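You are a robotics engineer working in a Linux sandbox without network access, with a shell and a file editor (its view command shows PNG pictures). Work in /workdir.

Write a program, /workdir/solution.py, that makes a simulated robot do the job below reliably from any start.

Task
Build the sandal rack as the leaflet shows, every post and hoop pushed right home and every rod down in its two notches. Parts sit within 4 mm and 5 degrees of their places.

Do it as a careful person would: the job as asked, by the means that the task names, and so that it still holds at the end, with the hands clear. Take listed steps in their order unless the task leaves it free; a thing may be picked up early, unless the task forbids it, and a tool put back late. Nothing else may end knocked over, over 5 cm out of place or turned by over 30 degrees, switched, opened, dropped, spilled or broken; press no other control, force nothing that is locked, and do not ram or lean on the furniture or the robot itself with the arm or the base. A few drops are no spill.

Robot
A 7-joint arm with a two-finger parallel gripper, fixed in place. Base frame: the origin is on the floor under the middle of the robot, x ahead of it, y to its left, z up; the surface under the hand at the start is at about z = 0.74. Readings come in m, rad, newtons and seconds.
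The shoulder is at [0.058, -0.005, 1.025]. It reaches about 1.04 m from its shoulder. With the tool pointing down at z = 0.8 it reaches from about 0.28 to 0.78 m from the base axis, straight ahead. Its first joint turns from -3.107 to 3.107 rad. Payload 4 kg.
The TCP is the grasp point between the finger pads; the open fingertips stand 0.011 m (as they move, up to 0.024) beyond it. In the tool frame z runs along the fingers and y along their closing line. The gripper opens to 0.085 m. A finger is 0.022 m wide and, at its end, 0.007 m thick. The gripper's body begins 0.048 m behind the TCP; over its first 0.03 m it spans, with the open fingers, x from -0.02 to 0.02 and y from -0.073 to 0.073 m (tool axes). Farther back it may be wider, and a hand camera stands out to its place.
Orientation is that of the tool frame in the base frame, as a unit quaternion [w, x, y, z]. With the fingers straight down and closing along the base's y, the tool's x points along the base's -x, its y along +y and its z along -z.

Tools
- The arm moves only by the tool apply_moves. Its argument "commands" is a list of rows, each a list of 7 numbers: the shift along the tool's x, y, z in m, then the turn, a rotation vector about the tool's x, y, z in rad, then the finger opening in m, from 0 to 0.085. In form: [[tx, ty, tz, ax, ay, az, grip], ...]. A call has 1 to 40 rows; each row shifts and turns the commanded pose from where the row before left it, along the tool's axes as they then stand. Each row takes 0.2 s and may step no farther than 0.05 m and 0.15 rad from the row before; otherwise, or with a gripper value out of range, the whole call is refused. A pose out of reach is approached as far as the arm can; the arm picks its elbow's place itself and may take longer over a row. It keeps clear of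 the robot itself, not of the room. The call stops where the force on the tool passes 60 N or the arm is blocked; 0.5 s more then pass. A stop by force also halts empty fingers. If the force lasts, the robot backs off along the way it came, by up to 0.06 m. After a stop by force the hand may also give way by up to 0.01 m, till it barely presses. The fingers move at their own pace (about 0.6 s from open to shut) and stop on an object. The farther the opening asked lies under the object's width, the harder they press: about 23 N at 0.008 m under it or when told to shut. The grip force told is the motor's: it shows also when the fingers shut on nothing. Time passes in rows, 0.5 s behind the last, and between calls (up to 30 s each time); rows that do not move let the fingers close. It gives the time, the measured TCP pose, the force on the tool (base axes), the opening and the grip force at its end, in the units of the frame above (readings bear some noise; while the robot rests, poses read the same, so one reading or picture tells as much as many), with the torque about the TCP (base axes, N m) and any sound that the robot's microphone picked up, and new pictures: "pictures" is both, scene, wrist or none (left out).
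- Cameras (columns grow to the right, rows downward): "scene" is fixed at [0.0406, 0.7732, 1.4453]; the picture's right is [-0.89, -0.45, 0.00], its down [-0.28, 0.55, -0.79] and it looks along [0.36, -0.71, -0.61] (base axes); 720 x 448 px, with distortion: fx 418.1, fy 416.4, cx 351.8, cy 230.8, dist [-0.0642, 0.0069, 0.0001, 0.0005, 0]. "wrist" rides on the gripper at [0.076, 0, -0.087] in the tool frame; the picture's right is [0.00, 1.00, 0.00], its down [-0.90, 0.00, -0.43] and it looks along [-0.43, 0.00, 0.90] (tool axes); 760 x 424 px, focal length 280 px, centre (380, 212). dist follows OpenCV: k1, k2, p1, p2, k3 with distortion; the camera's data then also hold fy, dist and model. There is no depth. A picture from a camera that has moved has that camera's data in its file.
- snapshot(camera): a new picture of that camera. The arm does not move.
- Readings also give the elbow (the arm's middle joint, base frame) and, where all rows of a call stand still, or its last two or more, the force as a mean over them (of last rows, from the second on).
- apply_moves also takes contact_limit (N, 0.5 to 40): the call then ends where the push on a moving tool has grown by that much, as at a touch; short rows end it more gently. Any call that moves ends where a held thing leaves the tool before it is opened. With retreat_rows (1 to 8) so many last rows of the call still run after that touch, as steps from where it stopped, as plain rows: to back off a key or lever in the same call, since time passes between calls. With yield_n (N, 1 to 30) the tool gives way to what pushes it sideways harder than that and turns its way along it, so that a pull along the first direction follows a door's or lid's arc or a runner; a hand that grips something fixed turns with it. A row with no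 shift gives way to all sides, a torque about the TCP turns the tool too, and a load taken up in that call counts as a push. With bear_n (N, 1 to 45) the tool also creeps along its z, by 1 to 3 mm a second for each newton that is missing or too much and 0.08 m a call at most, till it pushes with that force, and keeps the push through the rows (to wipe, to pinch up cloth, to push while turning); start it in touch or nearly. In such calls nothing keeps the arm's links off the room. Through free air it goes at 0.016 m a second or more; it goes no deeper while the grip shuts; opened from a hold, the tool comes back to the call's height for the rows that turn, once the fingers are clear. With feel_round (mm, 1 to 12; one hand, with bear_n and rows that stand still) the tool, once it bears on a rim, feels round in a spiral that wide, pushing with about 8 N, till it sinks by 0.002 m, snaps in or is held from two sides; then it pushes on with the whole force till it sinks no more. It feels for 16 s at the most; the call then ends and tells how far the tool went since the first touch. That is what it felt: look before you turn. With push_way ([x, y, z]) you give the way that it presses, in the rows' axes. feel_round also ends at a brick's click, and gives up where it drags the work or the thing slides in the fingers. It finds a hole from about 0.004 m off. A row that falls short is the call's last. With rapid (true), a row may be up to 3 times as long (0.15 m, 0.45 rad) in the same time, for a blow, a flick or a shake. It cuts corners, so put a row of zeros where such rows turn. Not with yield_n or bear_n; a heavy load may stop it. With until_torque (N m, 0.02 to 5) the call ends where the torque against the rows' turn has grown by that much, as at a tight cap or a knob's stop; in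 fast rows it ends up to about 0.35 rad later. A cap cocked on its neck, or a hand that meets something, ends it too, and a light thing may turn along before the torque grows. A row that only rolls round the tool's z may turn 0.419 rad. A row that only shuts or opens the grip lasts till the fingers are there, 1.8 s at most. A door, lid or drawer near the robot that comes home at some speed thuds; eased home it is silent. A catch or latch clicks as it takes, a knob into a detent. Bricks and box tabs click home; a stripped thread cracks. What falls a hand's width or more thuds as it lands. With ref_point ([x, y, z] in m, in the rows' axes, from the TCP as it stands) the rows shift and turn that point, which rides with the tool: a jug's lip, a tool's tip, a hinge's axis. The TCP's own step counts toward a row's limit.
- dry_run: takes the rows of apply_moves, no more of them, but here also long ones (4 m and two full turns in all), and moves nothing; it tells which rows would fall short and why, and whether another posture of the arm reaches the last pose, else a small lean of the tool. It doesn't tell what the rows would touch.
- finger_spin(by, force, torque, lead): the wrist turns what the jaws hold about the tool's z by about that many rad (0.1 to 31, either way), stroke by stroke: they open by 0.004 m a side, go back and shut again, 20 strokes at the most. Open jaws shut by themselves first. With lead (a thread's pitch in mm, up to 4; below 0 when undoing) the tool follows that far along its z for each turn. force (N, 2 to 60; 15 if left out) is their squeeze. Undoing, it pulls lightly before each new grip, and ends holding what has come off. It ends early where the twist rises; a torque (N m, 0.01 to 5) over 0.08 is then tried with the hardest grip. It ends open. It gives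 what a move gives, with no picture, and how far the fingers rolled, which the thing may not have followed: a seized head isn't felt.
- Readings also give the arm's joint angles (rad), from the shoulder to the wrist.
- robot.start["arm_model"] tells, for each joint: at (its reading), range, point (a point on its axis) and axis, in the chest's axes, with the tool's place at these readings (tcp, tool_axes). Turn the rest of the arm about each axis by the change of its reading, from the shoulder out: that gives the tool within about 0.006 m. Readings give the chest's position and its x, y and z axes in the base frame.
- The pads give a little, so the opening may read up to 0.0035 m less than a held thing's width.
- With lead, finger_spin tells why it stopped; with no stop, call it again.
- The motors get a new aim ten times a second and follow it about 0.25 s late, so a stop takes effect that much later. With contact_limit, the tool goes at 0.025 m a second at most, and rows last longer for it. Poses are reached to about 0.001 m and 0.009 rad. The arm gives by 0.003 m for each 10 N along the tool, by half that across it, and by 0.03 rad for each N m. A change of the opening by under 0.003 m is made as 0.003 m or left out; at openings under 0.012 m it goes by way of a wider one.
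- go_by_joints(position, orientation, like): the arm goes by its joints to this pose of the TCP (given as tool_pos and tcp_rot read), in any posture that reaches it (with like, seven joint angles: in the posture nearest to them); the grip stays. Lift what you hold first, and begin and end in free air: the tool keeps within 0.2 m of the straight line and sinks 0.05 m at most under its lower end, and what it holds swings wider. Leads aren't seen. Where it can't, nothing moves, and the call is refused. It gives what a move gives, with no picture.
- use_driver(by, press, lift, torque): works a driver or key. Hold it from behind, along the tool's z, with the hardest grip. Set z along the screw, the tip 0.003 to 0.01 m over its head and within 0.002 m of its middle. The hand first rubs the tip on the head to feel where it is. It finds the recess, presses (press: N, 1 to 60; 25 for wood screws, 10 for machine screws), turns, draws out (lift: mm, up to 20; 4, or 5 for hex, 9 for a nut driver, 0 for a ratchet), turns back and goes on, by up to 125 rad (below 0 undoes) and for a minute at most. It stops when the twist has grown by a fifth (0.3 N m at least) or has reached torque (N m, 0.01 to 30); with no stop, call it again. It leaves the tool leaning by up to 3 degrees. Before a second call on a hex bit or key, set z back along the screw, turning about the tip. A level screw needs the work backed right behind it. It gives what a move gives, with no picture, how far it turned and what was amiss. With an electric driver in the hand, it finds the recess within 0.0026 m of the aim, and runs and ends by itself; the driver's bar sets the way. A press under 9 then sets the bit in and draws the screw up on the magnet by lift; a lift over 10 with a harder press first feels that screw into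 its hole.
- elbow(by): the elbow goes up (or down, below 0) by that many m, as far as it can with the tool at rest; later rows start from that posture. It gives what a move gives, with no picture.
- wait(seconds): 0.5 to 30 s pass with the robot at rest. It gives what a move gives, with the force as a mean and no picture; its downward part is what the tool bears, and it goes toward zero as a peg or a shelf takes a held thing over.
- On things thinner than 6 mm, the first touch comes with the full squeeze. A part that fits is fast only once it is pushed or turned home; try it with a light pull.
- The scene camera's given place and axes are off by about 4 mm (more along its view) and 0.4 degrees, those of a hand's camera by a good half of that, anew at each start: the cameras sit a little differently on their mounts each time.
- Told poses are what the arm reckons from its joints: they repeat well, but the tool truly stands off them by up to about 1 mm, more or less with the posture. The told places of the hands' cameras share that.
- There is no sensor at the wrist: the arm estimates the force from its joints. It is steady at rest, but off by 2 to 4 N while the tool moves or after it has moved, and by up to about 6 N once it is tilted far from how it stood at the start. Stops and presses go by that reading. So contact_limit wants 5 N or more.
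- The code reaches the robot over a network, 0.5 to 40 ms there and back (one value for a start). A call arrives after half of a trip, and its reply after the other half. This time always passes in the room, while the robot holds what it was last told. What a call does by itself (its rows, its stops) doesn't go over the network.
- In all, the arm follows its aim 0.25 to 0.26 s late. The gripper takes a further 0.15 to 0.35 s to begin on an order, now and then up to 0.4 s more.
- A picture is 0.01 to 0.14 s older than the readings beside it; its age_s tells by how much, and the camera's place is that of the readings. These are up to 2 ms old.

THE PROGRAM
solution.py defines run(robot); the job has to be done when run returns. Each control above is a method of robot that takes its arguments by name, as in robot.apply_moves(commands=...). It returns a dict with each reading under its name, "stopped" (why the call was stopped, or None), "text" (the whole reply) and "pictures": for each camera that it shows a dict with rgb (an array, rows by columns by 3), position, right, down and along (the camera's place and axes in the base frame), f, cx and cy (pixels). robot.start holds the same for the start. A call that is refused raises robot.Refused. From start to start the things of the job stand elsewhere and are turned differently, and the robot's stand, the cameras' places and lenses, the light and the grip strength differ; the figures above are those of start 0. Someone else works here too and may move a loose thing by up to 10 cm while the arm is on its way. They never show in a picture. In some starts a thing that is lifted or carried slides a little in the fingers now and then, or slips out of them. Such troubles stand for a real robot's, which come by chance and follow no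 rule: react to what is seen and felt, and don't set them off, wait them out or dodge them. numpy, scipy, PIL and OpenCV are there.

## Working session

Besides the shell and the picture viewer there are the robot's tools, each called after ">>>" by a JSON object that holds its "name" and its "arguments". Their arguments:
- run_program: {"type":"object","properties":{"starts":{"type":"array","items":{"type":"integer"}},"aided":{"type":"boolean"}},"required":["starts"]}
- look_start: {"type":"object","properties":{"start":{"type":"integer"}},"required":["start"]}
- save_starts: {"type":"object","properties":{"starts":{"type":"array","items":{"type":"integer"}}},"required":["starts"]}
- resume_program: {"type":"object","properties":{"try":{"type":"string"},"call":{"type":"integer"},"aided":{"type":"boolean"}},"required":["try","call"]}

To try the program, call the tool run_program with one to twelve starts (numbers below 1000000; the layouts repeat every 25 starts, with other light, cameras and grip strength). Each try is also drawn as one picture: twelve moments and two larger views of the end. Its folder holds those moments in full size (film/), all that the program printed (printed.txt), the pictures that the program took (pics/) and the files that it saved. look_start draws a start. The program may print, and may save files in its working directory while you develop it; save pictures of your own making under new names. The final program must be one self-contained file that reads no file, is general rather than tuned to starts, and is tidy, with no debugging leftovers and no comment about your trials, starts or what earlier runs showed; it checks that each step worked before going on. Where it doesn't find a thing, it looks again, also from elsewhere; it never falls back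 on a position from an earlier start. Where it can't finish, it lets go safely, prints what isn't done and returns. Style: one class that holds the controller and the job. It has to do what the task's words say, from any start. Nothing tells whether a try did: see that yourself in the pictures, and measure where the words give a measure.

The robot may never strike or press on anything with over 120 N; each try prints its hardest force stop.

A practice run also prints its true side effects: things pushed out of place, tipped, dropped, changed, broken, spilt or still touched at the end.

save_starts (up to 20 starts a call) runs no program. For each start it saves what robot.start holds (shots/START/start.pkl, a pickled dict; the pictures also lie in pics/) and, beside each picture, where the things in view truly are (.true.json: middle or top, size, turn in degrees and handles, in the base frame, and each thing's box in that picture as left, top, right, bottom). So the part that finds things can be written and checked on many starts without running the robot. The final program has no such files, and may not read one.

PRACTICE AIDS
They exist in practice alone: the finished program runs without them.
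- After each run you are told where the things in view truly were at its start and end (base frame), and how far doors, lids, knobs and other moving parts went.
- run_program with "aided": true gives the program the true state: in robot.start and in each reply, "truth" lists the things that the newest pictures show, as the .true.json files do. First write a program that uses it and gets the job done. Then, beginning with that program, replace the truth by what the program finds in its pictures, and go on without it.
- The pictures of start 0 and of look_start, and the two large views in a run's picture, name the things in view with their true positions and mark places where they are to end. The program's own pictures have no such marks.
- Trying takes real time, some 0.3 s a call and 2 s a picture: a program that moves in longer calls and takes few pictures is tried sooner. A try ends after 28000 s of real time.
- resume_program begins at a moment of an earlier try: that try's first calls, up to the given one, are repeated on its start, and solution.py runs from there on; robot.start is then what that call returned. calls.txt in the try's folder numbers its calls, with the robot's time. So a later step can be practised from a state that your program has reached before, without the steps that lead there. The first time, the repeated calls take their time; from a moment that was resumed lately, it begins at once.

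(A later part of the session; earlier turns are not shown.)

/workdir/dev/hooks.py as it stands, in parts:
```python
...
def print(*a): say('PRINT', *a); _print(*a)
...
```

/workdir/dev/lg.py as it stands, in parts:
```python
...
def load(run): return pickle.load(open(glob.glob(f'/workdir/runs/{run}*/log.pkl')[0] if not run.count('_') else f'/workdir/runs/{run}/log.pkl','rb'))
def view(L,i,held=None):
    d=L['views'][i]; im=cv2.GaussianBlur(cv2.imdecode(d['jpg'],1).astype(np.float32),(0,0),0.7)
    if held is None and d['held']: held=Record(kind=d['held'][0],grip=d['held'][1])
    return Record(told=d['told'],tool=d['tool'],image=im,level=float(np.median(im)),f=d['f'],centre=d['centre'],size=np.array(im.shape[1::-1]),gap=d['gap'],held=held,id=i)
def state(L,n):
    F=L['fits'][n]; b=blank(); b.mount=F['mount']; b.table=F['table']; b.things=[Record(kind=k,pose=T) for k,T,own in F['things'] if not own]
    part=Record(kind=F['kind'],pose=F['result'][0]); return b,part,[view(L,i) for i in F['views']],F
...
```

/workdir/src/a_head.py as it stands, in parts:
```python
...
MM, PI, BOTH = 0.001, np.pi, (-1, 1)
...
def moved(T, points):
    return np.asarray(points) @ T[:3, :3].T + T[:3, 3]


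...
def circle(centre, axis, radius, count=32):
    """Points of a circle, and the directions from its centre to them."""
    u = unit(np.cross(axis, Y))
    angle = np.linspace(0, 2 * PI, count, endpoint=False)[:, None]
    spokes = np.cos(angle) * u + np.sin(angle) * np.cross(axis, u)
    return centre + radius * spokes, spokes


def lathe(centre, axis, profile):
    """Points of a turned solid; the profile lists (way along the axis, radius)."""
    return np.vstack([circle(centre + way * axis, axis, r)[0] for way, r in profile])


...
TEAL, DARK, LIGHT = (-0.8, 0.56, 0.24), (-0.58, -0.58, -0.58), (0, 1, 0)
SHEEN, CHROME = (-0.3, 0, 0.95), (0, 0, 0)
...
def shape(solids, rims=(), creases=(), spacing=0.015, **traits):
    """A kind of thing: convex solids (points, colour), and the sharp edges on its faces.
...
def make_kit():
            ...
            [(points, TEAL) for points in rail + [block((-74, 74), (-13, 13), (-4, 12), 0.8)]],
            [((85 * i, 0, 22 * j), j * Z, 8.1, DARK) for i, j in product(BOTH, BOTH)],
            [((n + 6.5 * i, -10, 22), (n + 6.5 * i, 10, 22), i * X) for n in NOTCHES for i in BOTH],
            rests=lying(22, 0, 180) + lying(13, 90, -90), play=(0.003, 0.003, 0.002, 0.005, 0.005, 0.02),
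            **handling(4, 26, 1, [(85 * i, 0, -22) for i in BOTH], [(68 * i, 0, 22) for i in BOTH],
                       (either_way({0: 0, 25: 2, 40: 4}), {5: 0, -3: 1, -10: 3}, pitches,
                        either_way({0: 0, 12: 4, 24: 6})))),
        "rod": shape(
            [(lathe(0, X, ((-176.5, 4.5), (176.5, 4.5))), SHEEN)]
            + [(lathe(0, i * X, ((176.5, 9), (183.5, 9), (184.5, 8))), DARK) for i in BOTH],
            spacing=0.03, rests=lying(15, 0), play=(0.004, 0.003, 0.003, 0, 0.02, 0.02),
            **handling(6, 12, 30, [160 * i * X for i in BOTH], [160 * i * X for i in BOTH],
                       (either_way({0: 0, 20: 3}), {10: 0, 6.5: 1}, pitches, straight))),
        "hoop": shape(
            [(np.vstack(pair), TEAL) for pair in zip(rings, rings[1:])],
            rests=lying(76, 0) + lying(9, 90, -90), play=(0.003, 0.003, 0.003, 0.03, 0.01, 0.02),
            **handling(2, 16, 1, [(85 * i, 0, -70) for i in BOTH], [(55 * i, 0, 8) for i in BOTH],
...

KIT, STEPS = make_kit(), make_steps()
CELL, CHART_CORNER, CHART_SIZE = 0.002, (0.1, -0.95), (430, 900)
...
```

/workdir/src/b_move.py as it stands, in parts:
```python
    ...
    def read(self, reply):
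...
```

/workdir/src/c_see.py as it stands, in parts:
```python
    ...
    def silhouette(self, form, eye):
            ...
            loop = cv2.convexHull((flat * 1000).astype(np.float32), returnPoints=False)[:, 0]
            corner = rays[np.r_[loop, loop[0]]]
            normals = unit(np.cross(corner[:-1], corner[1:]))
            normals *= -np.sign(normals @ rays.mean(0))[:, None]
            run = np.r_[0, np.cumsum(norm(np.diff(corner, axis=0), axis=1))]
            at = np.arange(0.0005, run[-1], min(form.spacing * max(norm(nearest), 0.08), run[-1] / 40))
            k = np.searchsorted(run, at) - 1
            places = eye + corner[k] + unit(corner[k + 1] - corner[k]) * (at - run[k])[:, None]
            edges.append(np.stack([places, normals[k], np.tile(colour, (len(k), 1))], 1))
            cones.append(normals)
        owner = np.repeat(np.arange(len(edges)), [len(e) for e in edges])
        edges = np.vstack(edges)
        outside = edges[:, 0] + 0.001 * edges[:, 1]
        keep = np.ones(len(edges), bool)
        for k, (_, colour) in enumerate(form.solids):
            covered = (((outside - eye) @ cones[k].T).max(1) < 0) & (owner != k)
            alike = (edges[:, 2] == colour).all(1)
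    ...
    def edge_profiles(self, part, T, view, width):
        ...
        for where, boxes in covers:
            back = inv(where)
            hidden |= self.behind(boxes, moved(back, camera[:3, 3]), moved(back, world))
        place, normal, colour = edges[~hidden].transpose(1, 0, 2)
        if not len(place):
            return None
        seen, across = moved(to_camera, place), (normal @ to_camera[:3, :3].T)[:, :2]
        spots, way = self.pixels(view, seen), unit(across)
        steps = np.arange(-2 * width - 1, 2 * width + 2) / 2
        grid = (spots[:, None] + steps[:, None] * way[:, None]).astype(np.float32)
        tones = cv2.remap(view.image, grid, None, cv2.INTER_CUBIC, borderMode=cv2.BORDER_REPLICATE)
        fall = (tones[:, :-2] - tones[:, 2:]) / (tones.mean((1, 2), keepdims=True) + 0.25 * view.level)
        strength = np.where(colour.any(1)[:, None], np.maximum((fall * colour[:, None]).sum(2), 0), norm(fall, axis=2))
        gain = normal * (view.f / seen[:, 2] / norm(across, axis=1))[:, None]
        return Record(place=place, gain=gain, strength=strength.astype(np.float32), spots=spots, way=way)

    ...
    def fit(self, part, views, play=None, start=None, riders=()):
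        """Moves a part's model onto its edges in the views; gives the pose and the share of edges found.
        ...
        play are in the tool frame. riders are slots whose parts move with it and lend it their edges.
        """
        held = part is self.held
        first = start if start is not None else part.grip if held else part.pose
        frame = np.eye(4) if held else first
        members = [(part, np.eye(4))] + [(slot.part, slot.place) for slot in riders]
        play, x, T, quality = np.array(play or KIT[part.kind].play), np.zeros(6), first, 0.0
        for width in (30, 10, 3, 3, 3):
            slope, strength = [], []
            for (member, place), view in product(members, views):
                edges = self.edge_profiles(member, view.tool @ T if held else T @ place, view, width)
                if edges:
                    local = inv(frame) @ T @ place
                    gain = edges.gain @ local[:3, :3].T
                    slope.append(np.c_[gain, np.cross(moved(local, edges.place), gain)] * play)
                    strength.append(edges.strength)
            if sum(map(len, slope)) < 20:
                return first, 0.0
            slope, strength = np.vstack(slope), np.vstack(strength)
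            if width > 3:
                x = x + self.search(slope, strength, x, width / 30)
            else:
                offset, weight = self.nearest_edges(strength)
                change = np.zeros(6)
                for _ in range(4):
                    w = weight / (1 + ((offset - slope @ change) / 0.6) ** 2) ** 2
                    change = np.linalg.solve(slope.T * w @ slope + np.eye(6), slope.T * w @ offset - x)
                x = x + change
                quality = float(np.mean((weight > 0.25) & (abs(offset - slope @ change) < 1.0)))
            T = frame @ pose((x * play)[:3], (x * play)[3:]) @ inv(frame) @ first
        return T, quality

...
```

View /workdir/pics/b.png

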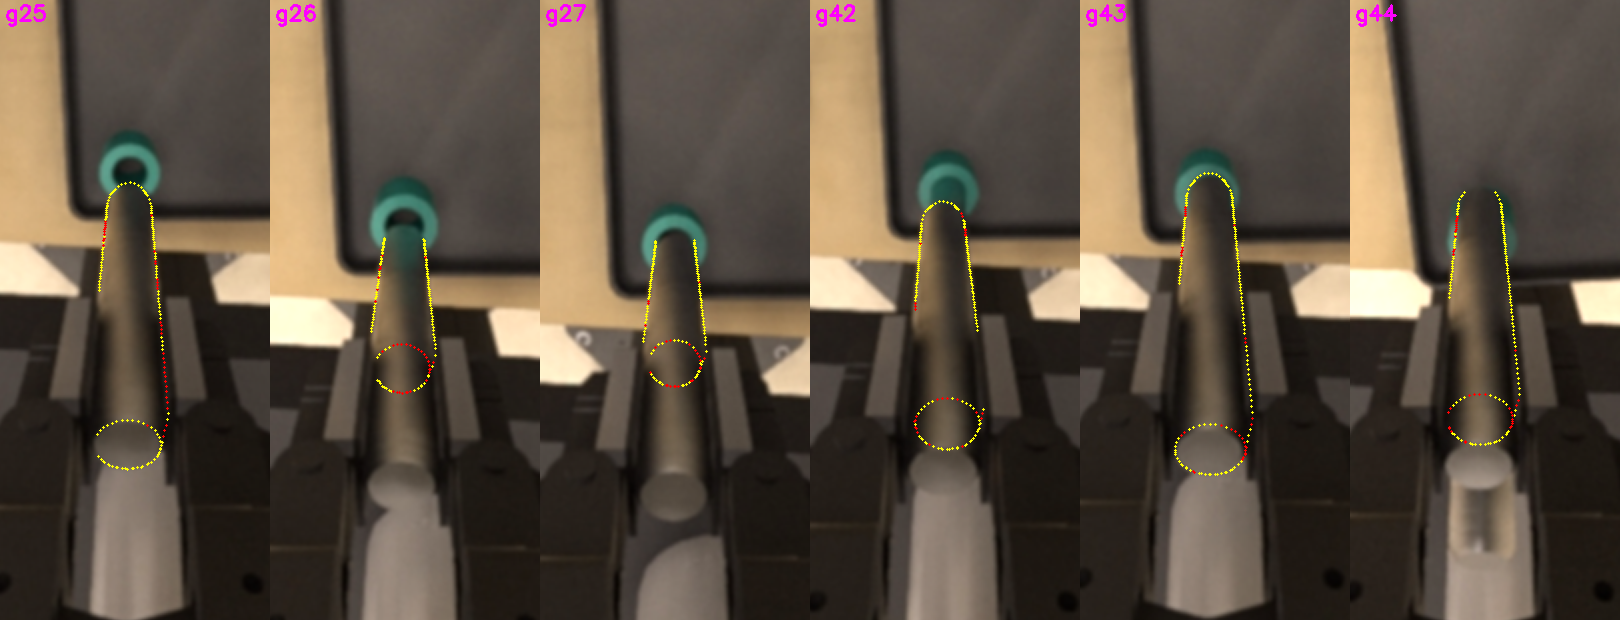

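View /workdir/pics/a.png

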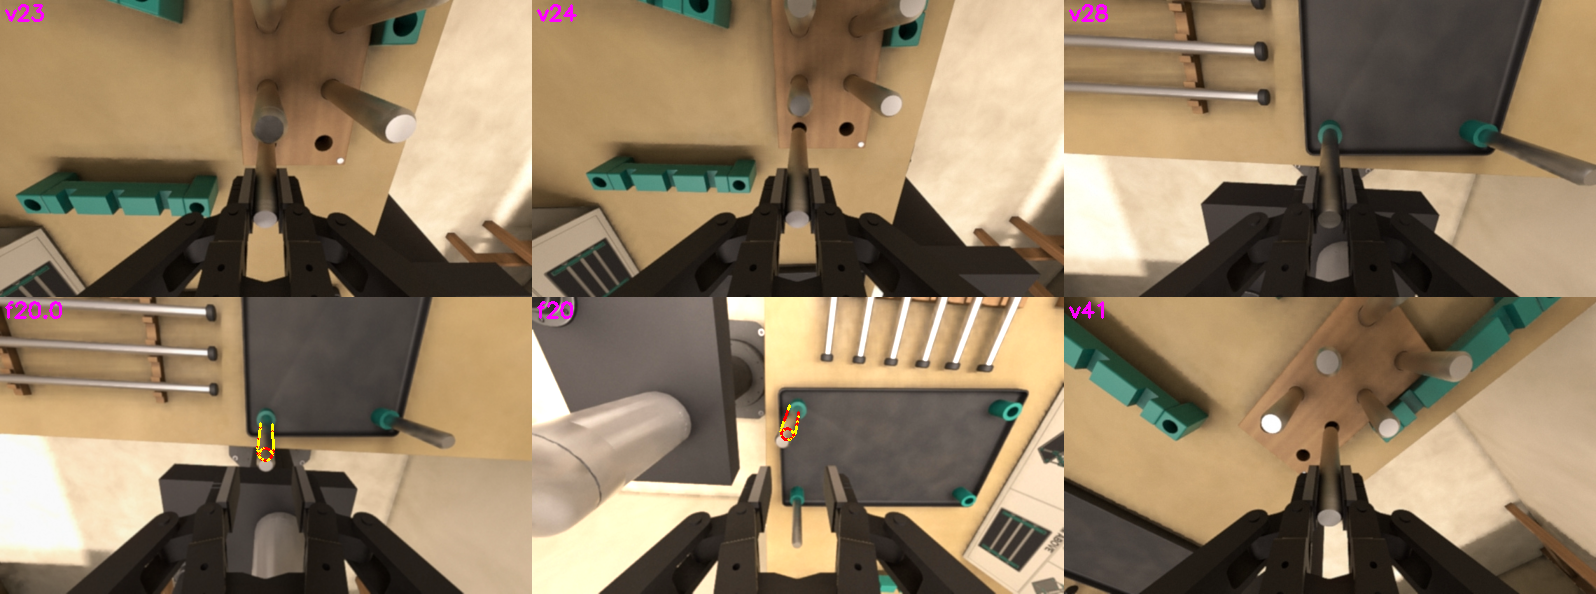

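```bash
cd /workdir/dev; cat > slides.py <<'E'
from lg import *
NM={'post':'short post','rail':'side rail','rod':'shelf rod','hoop':'end hoop'}
def heldtruth(d):
    k,g=d['held']; best=None
    for t in d['truth'] or []:
        if t['name']==NM[k]:
            c=moved(inv(d['tool']),t['centre'])
            if abs(c[1])<0.008 and norm(c)<0.09: best=(c,t)
    return best
if __name__=='__main__':
  for run in sys.argv[1:]:
    L=load(run); last=None; out=[]
    for i,d in enumerate(L['views']):
        if not d['held']: last=None; continue
        h=heldtruth(d)
        if h is None: continue
        if last is not None and norm(h[0]-last[0])>0.0019: out.append(f"{d['held'][0]} v{i} {((h[0]-last[0])*1e3).round()} h{(np.diff(last[1]['foot_top_z'])[0]*1e3):.0f}->{(np.diff(h[1]['foot_top_z'])[0]*1e3):.0f}")
        last=h
    print(run,out)
E
python3 slides.py 010_start3 011_start3 011_start0 011_start10 011_start23
cd ..; grep -v "^    fit\|TRUE rack" runs/011_start0/trace.txt | cut -c1-200 | grep -B6 -A3 "slipped"; grep -B4 -A22 "rail is not where" runs/011_start0/trace.txt | cut -c1-150 | grep -v "fit .* \(rod\|hoop\)"; grep -h SOUND runs/011*/trace.txt
```

```text
010_start3 ['rail v91 [-1.  1.  3.] h44->45']
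011_start3 []
011_start0 []
011_start10 []
011_start23 ['post v43 [-20.  -3.  29.] h121->120', 'post v44 [ -9.   3. -20.] h120->121']
  inspect [ 0.6 -1.3]
    TRUE shelf rod [0.52, -0.149, 0.884] 97.0 11 [0.873, 0.894]
SLOT 8 rod call 118 view 87 t 371.0
    plan [408.8 290.8 756.9] g 0 cost 0.1 tilt 0 [-0.   0.6 -0.9]
    probe 120 8 left [-0.4  0.2  0.2] z 771.5 F [0.4, 0.4, 0.8]  gap 0.0317
    STOP 122 stopped in row 8: the held thing left the tool; the commanded pose is now the measured one [ 0.4  0.7 -0.4  1.8  0.4  0.7  0.5] [0.4085, 0.2918, 0.7984] [1.4, -0.5, -1.4] 0.0
PRINT Setback: a rod slipped out of the fingers.
  find rod 1 [[408, 291, 756, 0.77]] views 90
SLOT 8 rod call 130 view 98 t 406.1
    plan [407.6 291.2 756.1] g 0 cost 0.1 tilt 0 [ 0.   0.6 -0.9]
    TRUE side rail [0.539, -0.309, 0.991] 97.0 0 [0.969, 1.013]
SLOT 14 rail call 213 view 152 t 639.7
    plan [ 554.3 -669.5  762.8] g 6 cost 7.3 tilt 25 [0.  0.8 1.5]
    fit 107 rail [153] [0.0, -0.0, 0.0, 0.0, -0.0, -0.0] 0.0
PRINT Setback: a rail is not where it was.
    fit 108 base [159, 160, 161] [0.0, 0.1, 0.0, 0.0, 0.0, -1.0] 0.86
    fit 111 rail [159, 160, 161] [-0.2, -0.1, -0.0, -0.0, 0.0, 0.8] 0.0
  find rail 1 [[638, -701, 763, 0.97]] views 154
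SLOT 14 rail call 224 view 162 t 674.5
PRINT Setback: no rail lies where it can be taken.
    fit 115 base [167, 168, 169] [-0.1, 0.1, 0.0, 0.0, 0.0, 0.1] 0.86
    fit 118 rail [167, 168, 169] [0.1, -0.5, -0.4, -2.4, -0.0, 3.3] 0.96
SLOT 14 rail call 232 view 170 t 702.4
PRINT Setback: no rail lies where it can be taken.
    fit 122 base [175, 176, 177] [0.0, -0.1, 0.0, 0.0, 0.0, -0.3] 0.84
    SOUND 178 ['heard: thud, thud']
```

```bash
cd /workdir; grep -h "probe .* 12 left" runs/011_start3/trace.txt | cut -c1-110; echo; awk '/SLOT 17 /{p=1} /SLOT 19 /{p=0} p' runs/011_start10/trace.txt | grep -v "TRUE rack" | cut -c1-150 | head -60
```

```text
    probe 26 12 left [0.3 0.2 5.3] z 855.9 F [-2.0, -0.7, 7.9]  gap 0.0159
    probe 38 12 left [ 0.1 -0.1  5.2] z 850.8 F [-2.4, 0.1, 11.6]  gap 0.0159
    probe 54 12 left [0.2 0.4 6.2] z 850.7 F [-1.1, -0.4, 9.8]  gap 0.0159
    probe 66 12 left [-0.6  0.3  6. ] z 851.3 F [1.5, -1.0, 0.1] stop gap 0.0159
    probe 78 12 left [ 0.1 -0.6  6.3] z 887.2 F [-0.7, 0.2, 9.3]  gap 0.0259
    probe 91 12 left [0.5 0.4 6.6] z 887.5 F [-1.8, -0.1, 11.2]  gap 0.0259
    probe 149 12 left [ 0.6 -0.   5.4] z 976.0 F [0.2, -1.0, 7.7]  gap 0.0159
    probe 161 12 left [ 0.7 -0.2  5.8] z 975.4 F [0.1, -0.7, 10.4]  gap 0.0159
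    probe 173 12 left [0.4 0.2 7.1] z 974.2 F [0.2, -1.8, 10.1]  gap 0.0159
    probe 185 12 left [0.6 0.3 5.1] z 975.9 F [0.5, -0.6, 11.2]  gap 0.0159
    probe 201 12 left [ 0.8 -1.5  6.4] z 1010.2 F [1.1, 1.3, 8.5]  gap 0.0259
    probe 214 12 left [0.5 0.6 6.3] z 1011.5 F [0.1, 0.9, 10.0]  gap 0.0259
    probe 276 12 left [0.6 0.  5.1] z 1066.7 F [1.0, -1.5, 8.0]  gap 0.0155
    probe 289 12 left [ 0.8 -0.3 20.4] z 1087.7 F [-0.4, -0.3, 0.7] stop gap 0.0155

SLOT 17 rod call 253 view 168 t 714.2
    plan [503.7 339.5 756.5] g 0 cost 0.1 tilt 0 [ 0.   0.8 -0.9]
    fit 111 rod [168] [-1.2, -0.6, 0.3, -2.9, -0.0, 6.2] 0.59
    fit 112 rod [8, 168, 168] [-0.0, 0.1, 0.5, -3.4, -0.0, 0.2] 0.67
    probe 255 8 left [-0.8  0.8 -0.2] z 771.0 F [-0.7, 0.4, -0.1]  gap 0.0325
    probe 257 30 left [ 0.3 -0.1 -0.6] z 810.7 F [-1.7, 0.8, -0.9]  gap 0.0116
    grip v 171 [0.0, 0.0, 0.0, -0.0, 0.0, 0.0] feet [[0.0, 0.0, 0.0], [0.0, 0.0, 0.0]] None
    fit 113 base [171] [-0.5, 0.0, 0.0, 0.0, 0.0, -2.4] 0.75
    grip v 172 [0.0, 0.0, 0.0, -0.0, 0.0, 0.0] feet [[0.0, 0.0, 0.0], [0.0, 0.0, 0.0]] None
    fit 114 base [171, 172] [-0.1, 0.0, 0.0, 0.0, 0.0, 1.2] 0.8
    settle 1 [[0.5, 0.1, -0.4], [-0.2, 0.2, 0.3]]
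    probe 261 5 left [ 0.4 -0.4  0.2] z 1025.9 F [-1.2, -0.5, -0.8]  gap 0.0116
    grip v 173 [0.0, 0.0, 0.0, -0.0, 0.0, 0.0] feet [[0.0, 0.0, 0.0], [0.0, 0.0, 0.0]] None
    probe 262 5 left [ 0.2 -0.   4.6] z 1021.3 F [-1.2, -0.4, 0.4] stop gap 0.0116
    fit 115 base [175, 176] [0.7, 0.1, 0.0, 0.0, 0.0, 1.3] 0.72
    fit 116 rod [175, 176] [-0.1, 4.6, -3.1, -21.9, 4.2, 6.5] 0.57
  inspect [4.6 0.5]
PRINT Setback: a rod sits 5 mm aside and 0 mm high.
    fit 117 base [182, 183, 184] [-0.0, 0.3, 0.0, 0.0, 0.0, 0.1] 0.73
    fit 118 hoop [182, 183, 184] [-0.0, 0.1, -0.0, -3.1, -8.2, -3.6] 0.97
    fit 119 hoop [182, 183, 184] [0.3, -0.1, -0.2, 2.3, 11.5, -1.5] 0.97
    fit 120 rod [182, 183, 184] [2.5, 0.2, 0.8, -3.8, 0.8, 4.7] 0.66
SLOT 17 rod call 273 view 185 t 771.6
    plan [ 442.4  -63.5 1007.1] g 0 cost 3.4 tilt 12 [-0.   1.  -1.5]
    fit 121 rod [185] [-2.1, 0.6, -0.6, 3.6, -0.9, -8.7] 0.62
    fit 122 rod [184, 185, 185] [-2.7, -4.7, -2.0, 13.2, -2.5, -4.7] 0.55
    probe 275 8 left [-0.   0.7 -1.1] z 1017.9 F [-2.5, 0.5, 0.3]  gap 0.0325
    probe 277 30 left [ 1.  -1.1  0.8] z 1058.8 F [-1.8, 0.2, -2.6]  gap 0.0116
    grip v 188 [0.0, 0.0, 0.0, -0.0, -0.0, 0.0] feet [[0.0, 0.0, 0.0], [0.0, 0.0, 0.0]] None
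    fit 123 base [188] [-0.3, -0.4, 0.0, 0.0, 0.0, -2.3] 0.77
    grip v 189 [0.0, 0.0, 0.0, -0.0, -0.0, 0.0] feet [[0.0, 0.0, 0.0], [0.0, 0.0, 0.0]] None
    fit 124 base [188, 189] [-0.1, -0.1, 0.0, 0.0, 0.0, 0.1] 0.72
    settle 1 [[0.5, -0.4, -1.2], [0.4, -0.4, 0.7]]
    probe 281 5 left [ 0.1 -0.5  0.6] z 1025.0 F [-0.9, -0.6, -0.2]  gap 0.0116
    grip v 190 [0.0, 0.0, 0.0, -0.0, -0.0, 0.0] feet [[0.0, 0.0, 0.0], [0.0, 0.0, 0.0]] None
    probe 282 5 left [0.  0.8 2.7] z 1018.4 F [-0.7, -0.6, 0.2] stop gap 0.0116
    fit 125 base [192, 193] [0.6, -0.1, 0.0, 0.0, 0.0, 1.8] 0.76
    fit 126 rod [192, 193] [-1.2, -0.0, -5.5, -18.8, 3.6, 8.5] 0.57
  inspect [ 1.2 -2.4]
SLOT 18 hoop call 285 view 194 t 800.1
    plan [685.1 349.8 816.2] g 0.5 cost 1.0 tilt 10 [-0.1  1.1 -1. ]
    fit 127 hoop [194] [0.0, -0.0, -0.4, -0.9, -5.8, 0.5] 0.96
    fit 128 hoop [184, 194, 194] [-0.1, -0.0, -0.1, 0.5, -10.1, 0.4] 0.97
    probe 287 8 left [0.3 0.1 0.6] z 820.4 F [-1.9, -0.5, -0.5]  gap 0.0464
    probe 289 30 left [-0.4 -0.4  0.2] z 861.0 F [-0.5, -0.3, -2.0]  gap 0.0156
    grip v 197 [0.6, 0.2, 3.2, -10.2, 7.6, 2.5] feet [[1.1, 0.7, 3.9], [1.1, 1.1, 2.6]] 0.71
    fit 129 base [197] [0.5, 0.4, 0.0, 0.0, 0.0, -1.8] 0.78
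    grip v 198 [-0.1, -0.1, -1.4, -11.5, -2.8, 0.1] feet [[-0.3, 0.7, -1.5], [-0.3, 0.7, -1.0]] 0.7
    fit 130 base [197, 198] [-0.3, -0.2, 0.0, 0.0, 0.0, 1.5] 0.78
    settle 5 [[-0.3, 0.4, 0.1], [-0.4, 0.1, -0.9]]
    probe 297 5 left [ 0.1 -0.7  0.3] z 1082.4 F [-0.3, -0.5, -0.7]  gap 0.0156
    grip v 199 [-1.0, -0.1, -1.2, -40.9, -23.8, 1.1] feet [[-2.7, 2.7, -2.8], [-2.7, 2.9, 1.2]] 0.69
    probe 298 12 left [ 0.1 -0.1  4.8] z 1067.1 F [-1.3, 0.3, 8.8]  gap 0.0156
    fit 131 base [201, 202] [-0.4, -0.0, 0.0, 0.0, 0.0, 1.4] 0.71
    fit 132 hoop [201, 202] [-0.6, 0.1, -0.8, -19.9, 0.8, -1.8] 0.65
  inspect [ 0.7 -0.6]
```

```bash
cd /workdir/dev; awk '/SLOT 18 /{p=1} p' ../runs/011_start3/trace.txt | grep -v "TRUE rack" | cut -c1-130 | head -34;  python3 lg.py 011_start10 g197 g199 f132.0 f132 f116.0 f116 s=1.05 c=2
```

```text
SLOT 18 hoop call 263 view 183 t 753.3
    plan [684.4 351.2 816.8] g 0.5 cost 1.0 tilt 10 [-0.1  1.1 -1. ]
    fit 117 hoop [183] [-0.3, -0.5, -1.0, -0.9, -8.7, -0.8] 0.95
    fit 118 hoop [8, 183, 183] [-0.2, -0.4, -0.0, 3.8, -4.3, 1.6] 0.97
    probe 265 8 left [ 0.4  0.  -0.4] z 820.1 F [0.0, -0.6, 1.0]  gap 0.0462
    probe 267 30 left [-0.5 -0.2  0. ] z 860.2 F [1.6, -0.8, -1.4]  gap 0.0155
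    grip v 186 [1.3, -0.2, 1.1, -32.1, -32.9, 2.8] feet [[-0.9, 1.7, -1.3], [-1.0, 2.3, 4.2]] 0.72
    fit 119 base [186] [-0.1, -0.7, -0.0, 0.0, 0.0, 0.3] 0.81
    grip v 187 [-0.1, -0.0, -0.0, -28.4, 1.4, -2.1] feet [[0.0, 2.1, 0.3], [0.0, 1.9, 0.1]] 0.78
    fit 120 base [186, 187] [0.0, 0.2, -0.0, 0.0, 0.0, 0.0] 0.86
    settle 5 [[-0.9, 0.1, 0.1], [-0.9, 0.4, 0.4]]
    probe 275 5 left [ 0.1 -0.6 -0. ] z 1080.7 F [0.1, -0.6, 0.4]  gap 0.0155
    grip v 188 [-0.1, 0.0, 0.1, -3.8, -1.9, 0.3] feet [[-0.3, 0.2, 0.0], [-0.3, 0.3, 0.3]] 0.76
    probe 276 12 left [0.6 0.  5.1] z 1066.7 F [1.0, -1.5, 8.0]  gap 0.0155
    fit 121 base [190, 191] [0.0, 0.3, -0.0, 0.0, 0.0, -0.6] 0.77
    fit 122 hoop [190, 191] [-0.4, 0.1, -0.4, -16.7, -1.5, 6.6] 0.68
  inspect [ 0.5 -0.3]
SLOT 19 hoop call 279 view 192 t 796.3
    plan [734.2 351.4 817. ] g 0.7 cost 1.6 tilt 16 [ 0.1  1.  -1.2]
    fit 123 hoop [193] [-0.1, -0.5, -1.2, -0.0, 0.2, -0.1] 0.96
    fit 124 hoop [8, 193, 193] [-0.1, -0.8, -0.3, 8.1, 4.3, 1.4] 0.96
    probe 282 8 left [ 0.4  0.4 -0.1] z 822.1 F [1.9, -0.5, 0.2]  gap 0.0459
    probe 284 30 left [-0.7  0.6  0. ] z 862.2 F [1.1, 0.8, -1.6]  gap 0.0155
    grip v 196 [0.6, -0.1, 5.4, -21.2, 4.6, -1.5] feet [[0.8, 1.1, 6.1], [1.0, 1.6, 5.3]] 0.76
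    fit 125 base [196] [0.0, -0.2, -0.0, 0.0, 0.0, -0.0] 0.83
    grip v 197 [-0.1, -0.1, -0.2, 7.2, -0.7, 2.5] feet [[-0.1, -0.7, -0.4], [-0.1, -0.5, -0.3]] 0.8
    fit 126 base [196, 197] [0.0, 0.1, -0.0, 0.0, 0.0, 0.1] 0.83
    settle 1 [[-0.4, 0.6, 0.7], [-0.4, 0.5, 1.1]]
    probe 288 5 left [0.4 0.  1.3] z 1088.5 F [-1.1, -0.8, 4.7]  gap 0.0155
    grip v 198 [0.0, 0.1, 0.1, 3.9, -0.3, 0.5] feet [[0.0, -0.2, 0.0], [0.0, -0.2, 0.1]] 0.75
    probe 289 12 left [ 0.8 -0.3 20.4] z 1087.7 F [-0.4, -0.3, 0.7] stop gap 0.0155
    fit 127 base [200, 201] [-0.0, -0.0, -0.0, 0.0, 0.0, 0.2] 0.75
    fit 128 hoop [200, 201] [0.2, 0.5, -0.5, -9.1, -2.6, -1.5] 0.72
  inspect [ 0.5 -0.5]
```

View /workdir/pics/a.png

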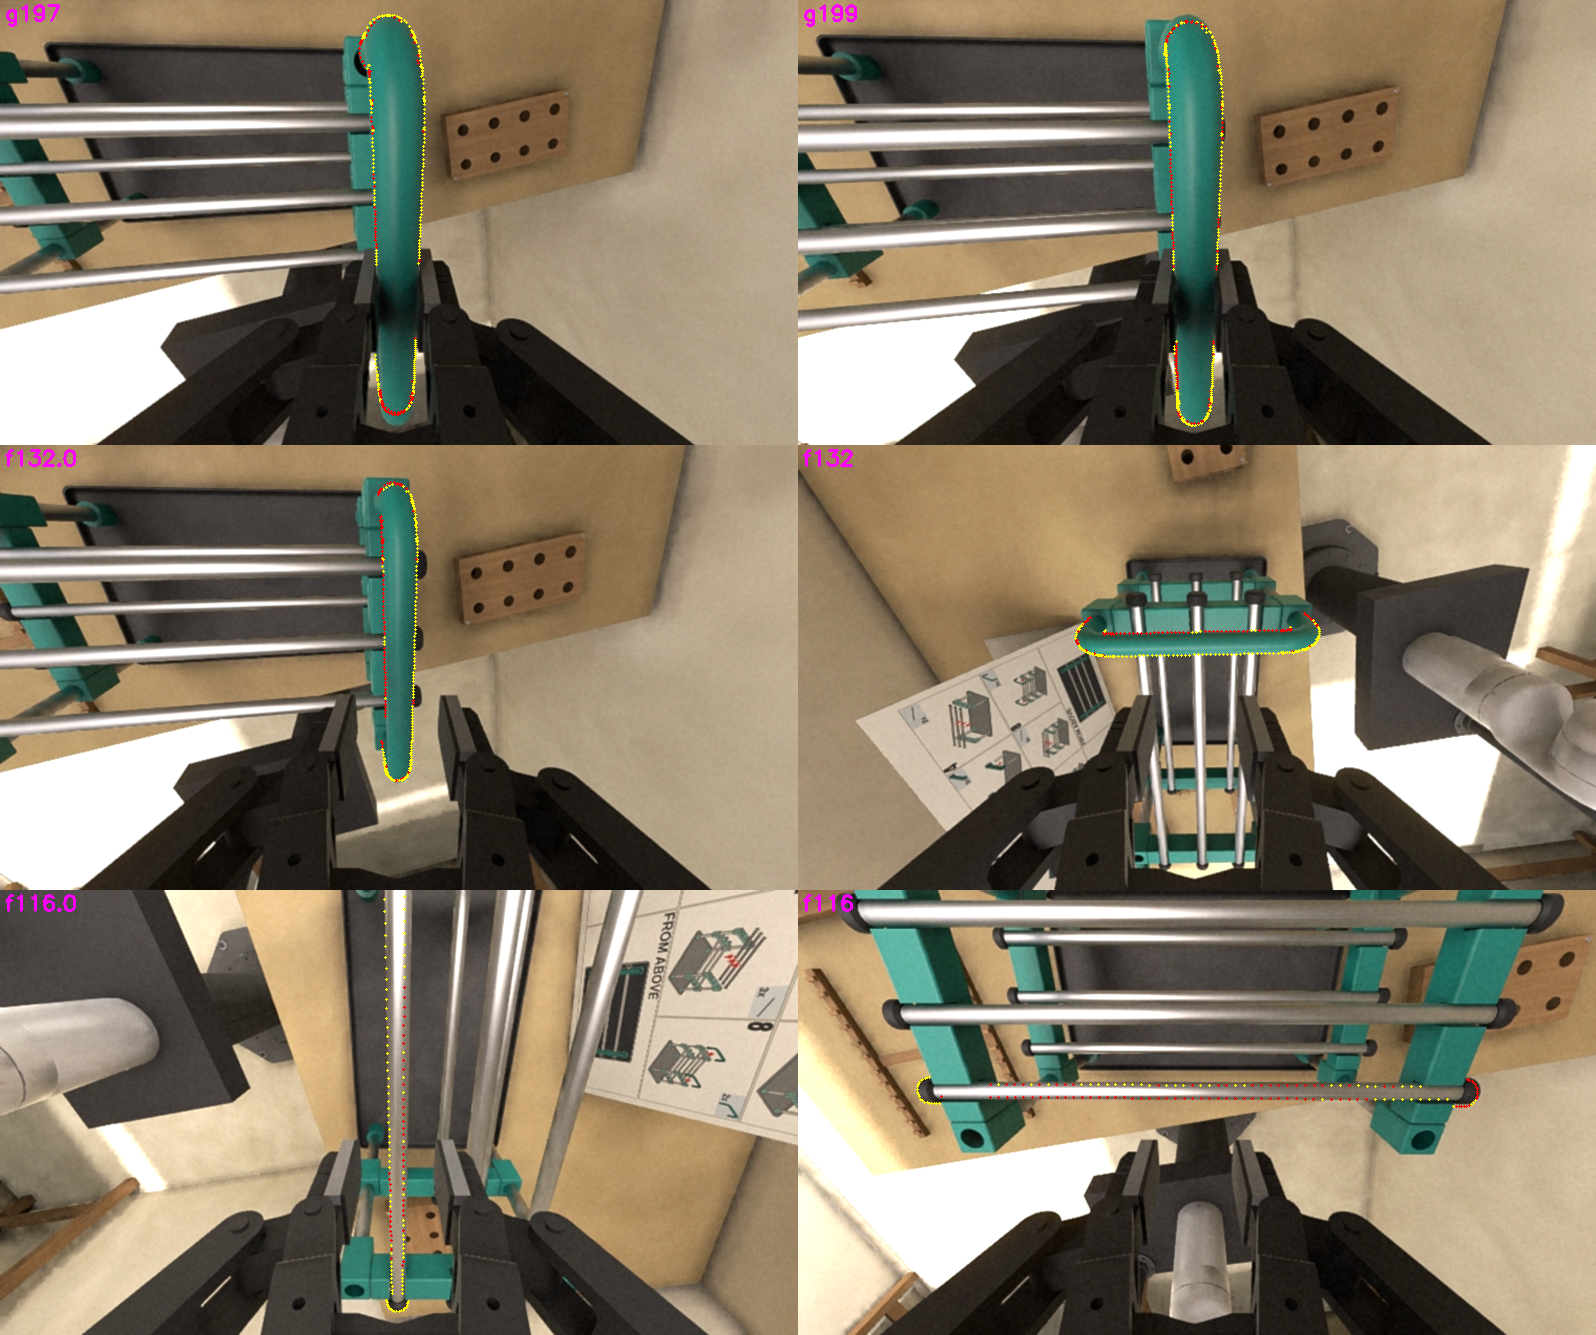

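```bash
cd /workdir; python3 - <<'E'
p='/workdir/src/c_see.py'; s=open(p).read()
old=s[s.index("        steps = np.arange(-2 * width - 1"):s.index("        gain = normal *")]
s=s.replace(old,'''        grid = spots[:, None] + np.arange(-2 * width - 1, 2 * width + 2)[:, None] / 2 * way[:, None]
        left, right = (cv2.remap(view.image, (grid + way[:, None, ::-1] * (i, -i) * 0.7).astype(np.float32), None,
                                 cv2.INTER_CUBIC, borderMode=cv2.BORDER_REPLICATE) for i in BOTH)
        tones = (left + right) / 2
        fall, slant = tones[:, :-2] - tones[:, 2:], (left - right)[:, 1:-1]
        tinted = (fall @ colour[:, :, None] - abs(slant @ colour[:, :, None]) * SL)[..., 0]
        strength = np.where(colour.any(1)[:, None], tinted, norm(fall, axis=2) - norm(slant, axis=2) * SL)
        strength = np.maximum(strength, 0) / (tones[:, 1:-1].mean(2) + 0.25 * view.level)
''')
s=s.replace("spots=spots, way=way)","spots=spots, way=way,\n                      hidden=hidden.sum())")
s=s.replace("            slope, strength = [], []\n","            slope, strength, hidden = [], [], 0\n").replace("                    strength.append(edges.strength)\n","                    strength.append(edges.strength)\n                    hidden += edges.hidden\n")
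s=s.replace("quality = float(np.mean((weight > 0.25) & (abs(offset - slope @ change) < 1.0)))","quality = np.sum((weight > WT) & (abs(offset - slope @ change) < TOL)) / (len(slope) + 0.15 * hidden)")
s=s.replace("""            edges.append(np.stack([places, normals[k], np.tile""","""            if colour == SHEEN:  # from afar, only the bright core of a thin shaft shows
                places, colour = (places - 0.0015 * normals[k], SHEEN) if norm(nearest) > FAR else (places, CHROME)
            edges.append(np.stack([places, normals[k], np.tile""")
open(p,'w').write(s)
p='/workdir/src/a_head.py'; s=open(p).read()
s=s.replace("((-176.5, 4.5), (176.5, 4.5))","((-176.5, 6), (176.5, 6))").replace("KIT, STEPS =","SL, WT, TOL, FAR = 1.0, 0.15, 0.9, 0.24\nKIT, STEPS =")
open(p,'w').write(s)
E
cd dev; cat > t13.py <<'E'
from lg import *
def hoop(R,r=8,half=85):
    bend=[circle((half-R+R*np.sin(a),0,R*np.cos(a)-R),(np.cos(a),0,-np.sin(a)),r)[0] for a in np.linspace(0,PI/2,6)]+[lathe(half*X,Z,((-62,r),(-70,6.2)))]
    rings=[g*(-1,1,1) for g in bend[::-1]]+bend
    return shape([(np.vstack(p),TEAL) for p in zip(rings,rings[1:])],play=(.003,.003,.003,.03,.01,.02))
S=[]
for run in('011_start3','011_start10'):
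    L=load(run)
    for n,F in enumerate(L['fits']):
        if F['kind']=='hoop' and len(F['views'])<=2:
            b,p,V,F=state(L,n)
            if len(V)==1: V.append(view(L,V[0].id+1))
            S.append((b,p,V))
for R,r in((25,8),(22,8),(20,8),(28,8),(31,8),(35,8),(25,7.7),(25,8.3)):
    KIT['hoop']=hoop(R,r); res=[b.fit(p,V) for b,p,V in S]; print(R,r,np.array([q for T,q in res]),np.mean([q for T,q in res]).round(3),np.array([T[2,3]-b.table for (T,q),(b,p,V) in zip(res,S)])*1e3)
E
python3 t13.py; python3 lg.py 011_start3 v184 v185 v195 v196 s=1.05
```

```text
25 8 [0.45 0.59 0.51 0.67 0.45 0.58 0.47 0.57] 0.538 [ 75.5  322.27  74.94 322.11  75.75 321.82  75.15 323.84]
22 8 [0.47 0.58 0.54 0.65 0.47 0.56 0.48 0.61] 0.547 [ 74.33 321.02  72.93 321.05  73.86 320.56  73.2  321.95]
20 8 [0.5  0.54 0.43 0.56 0.47 0.54 0.48 0.58] 0.512 [ 73.65 320.32  72.43 319.79  72.87 319.71  71.72 320.53]
28 8 [0.43 0.5  0.49 0.56 0.41 0.51 0.46 0.61] 0.495 [ 77.42 324.02  77.08 324.04  77.64 322.56  77.32 325.76]
31 8 [0.39 0.49 0.45 0.55 0.4  0.41 0.46 0.53] 0.459 [ 79.6  324.92  79.17 326.27  79.6  323.92  79.73 327.77]
35 8 [0.37 0.41 0.45 0.48 0.4  0.39 0.41 0.51] 0.427 [ 82.44 324.58  76.02 328.53  73.45 323.27  75.58 330.51]
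25 7.7 [0.48 0.65 0.52 0.72 0.49 0.63 0.43 0.66] 0.574 [ 76.37 322.99  75.75 322.99  76.59 322.57  76.06 324.7 ]
25 8.3 [0.38 0.53 0.42 0.66 0.48 0.53 0.46 0.6 ] 0.507 [ 74.32 321.84  74.61 321.2   74.59 320.94  74.39 323.03]
```

View /workdir/pics/a.png

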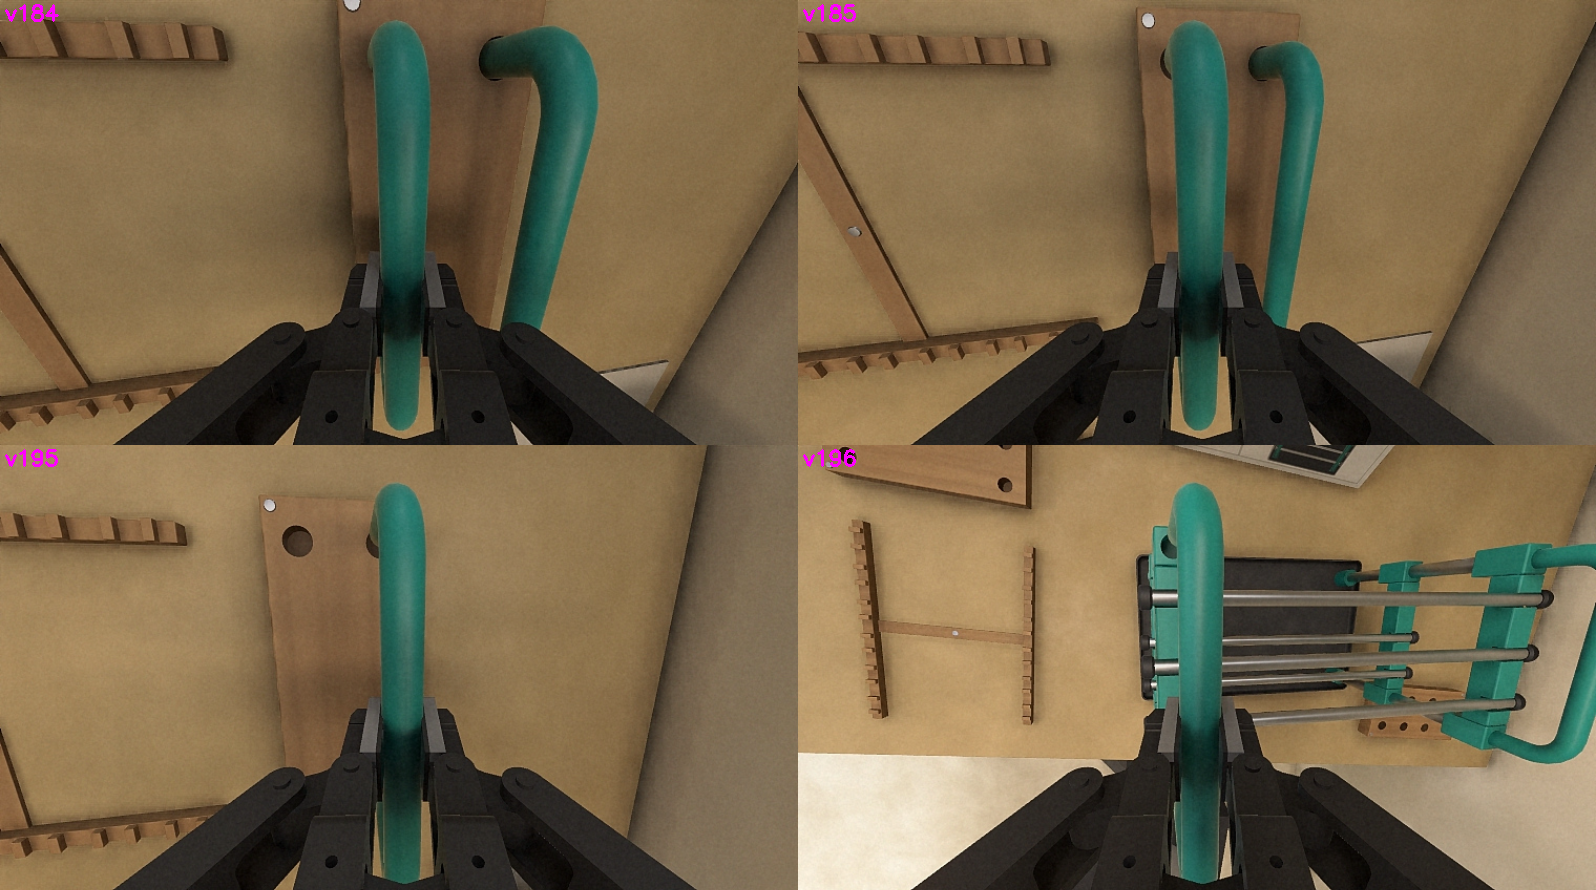

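```bash
cd /workdir; ls; ls src dev runs; wc -l src/*.py
```

```text
dev
pics
runs
shots
solution.py
src
start0
dev:
base.py
build.sh
cal0.npy
hooks.py
lg.py
mont.py
off.py
pk.py
slides.py
survey_collect.py
sv.py
t1.py
t10.py
t11.py
t12.py
t13.py
t2.py
t3.py
t4.py
t5.py
t6.py
t7.py
t8.py
t9.py
v1.py

runs:
002_start1
004_start0
005_start0
006_start0
007_start0
008_start0
009_start1011
009_start14
009_start17
009_start18
009_start21
009_start523
010_start3
011_start0
011_start10
011_start23
011_start3

src:
a_head.py
b_move.py
c_see.py
d_find.py
e_plan.py
f_job.py
z_tail.py
  273 src/a_head.py
   93 src/b_move.py
  189 src/c_see.py
  142 src/d_find.py
   77 src/e_plan.py
  162 src/f_job.py
    4 src/z_tail.py
  940 total
```

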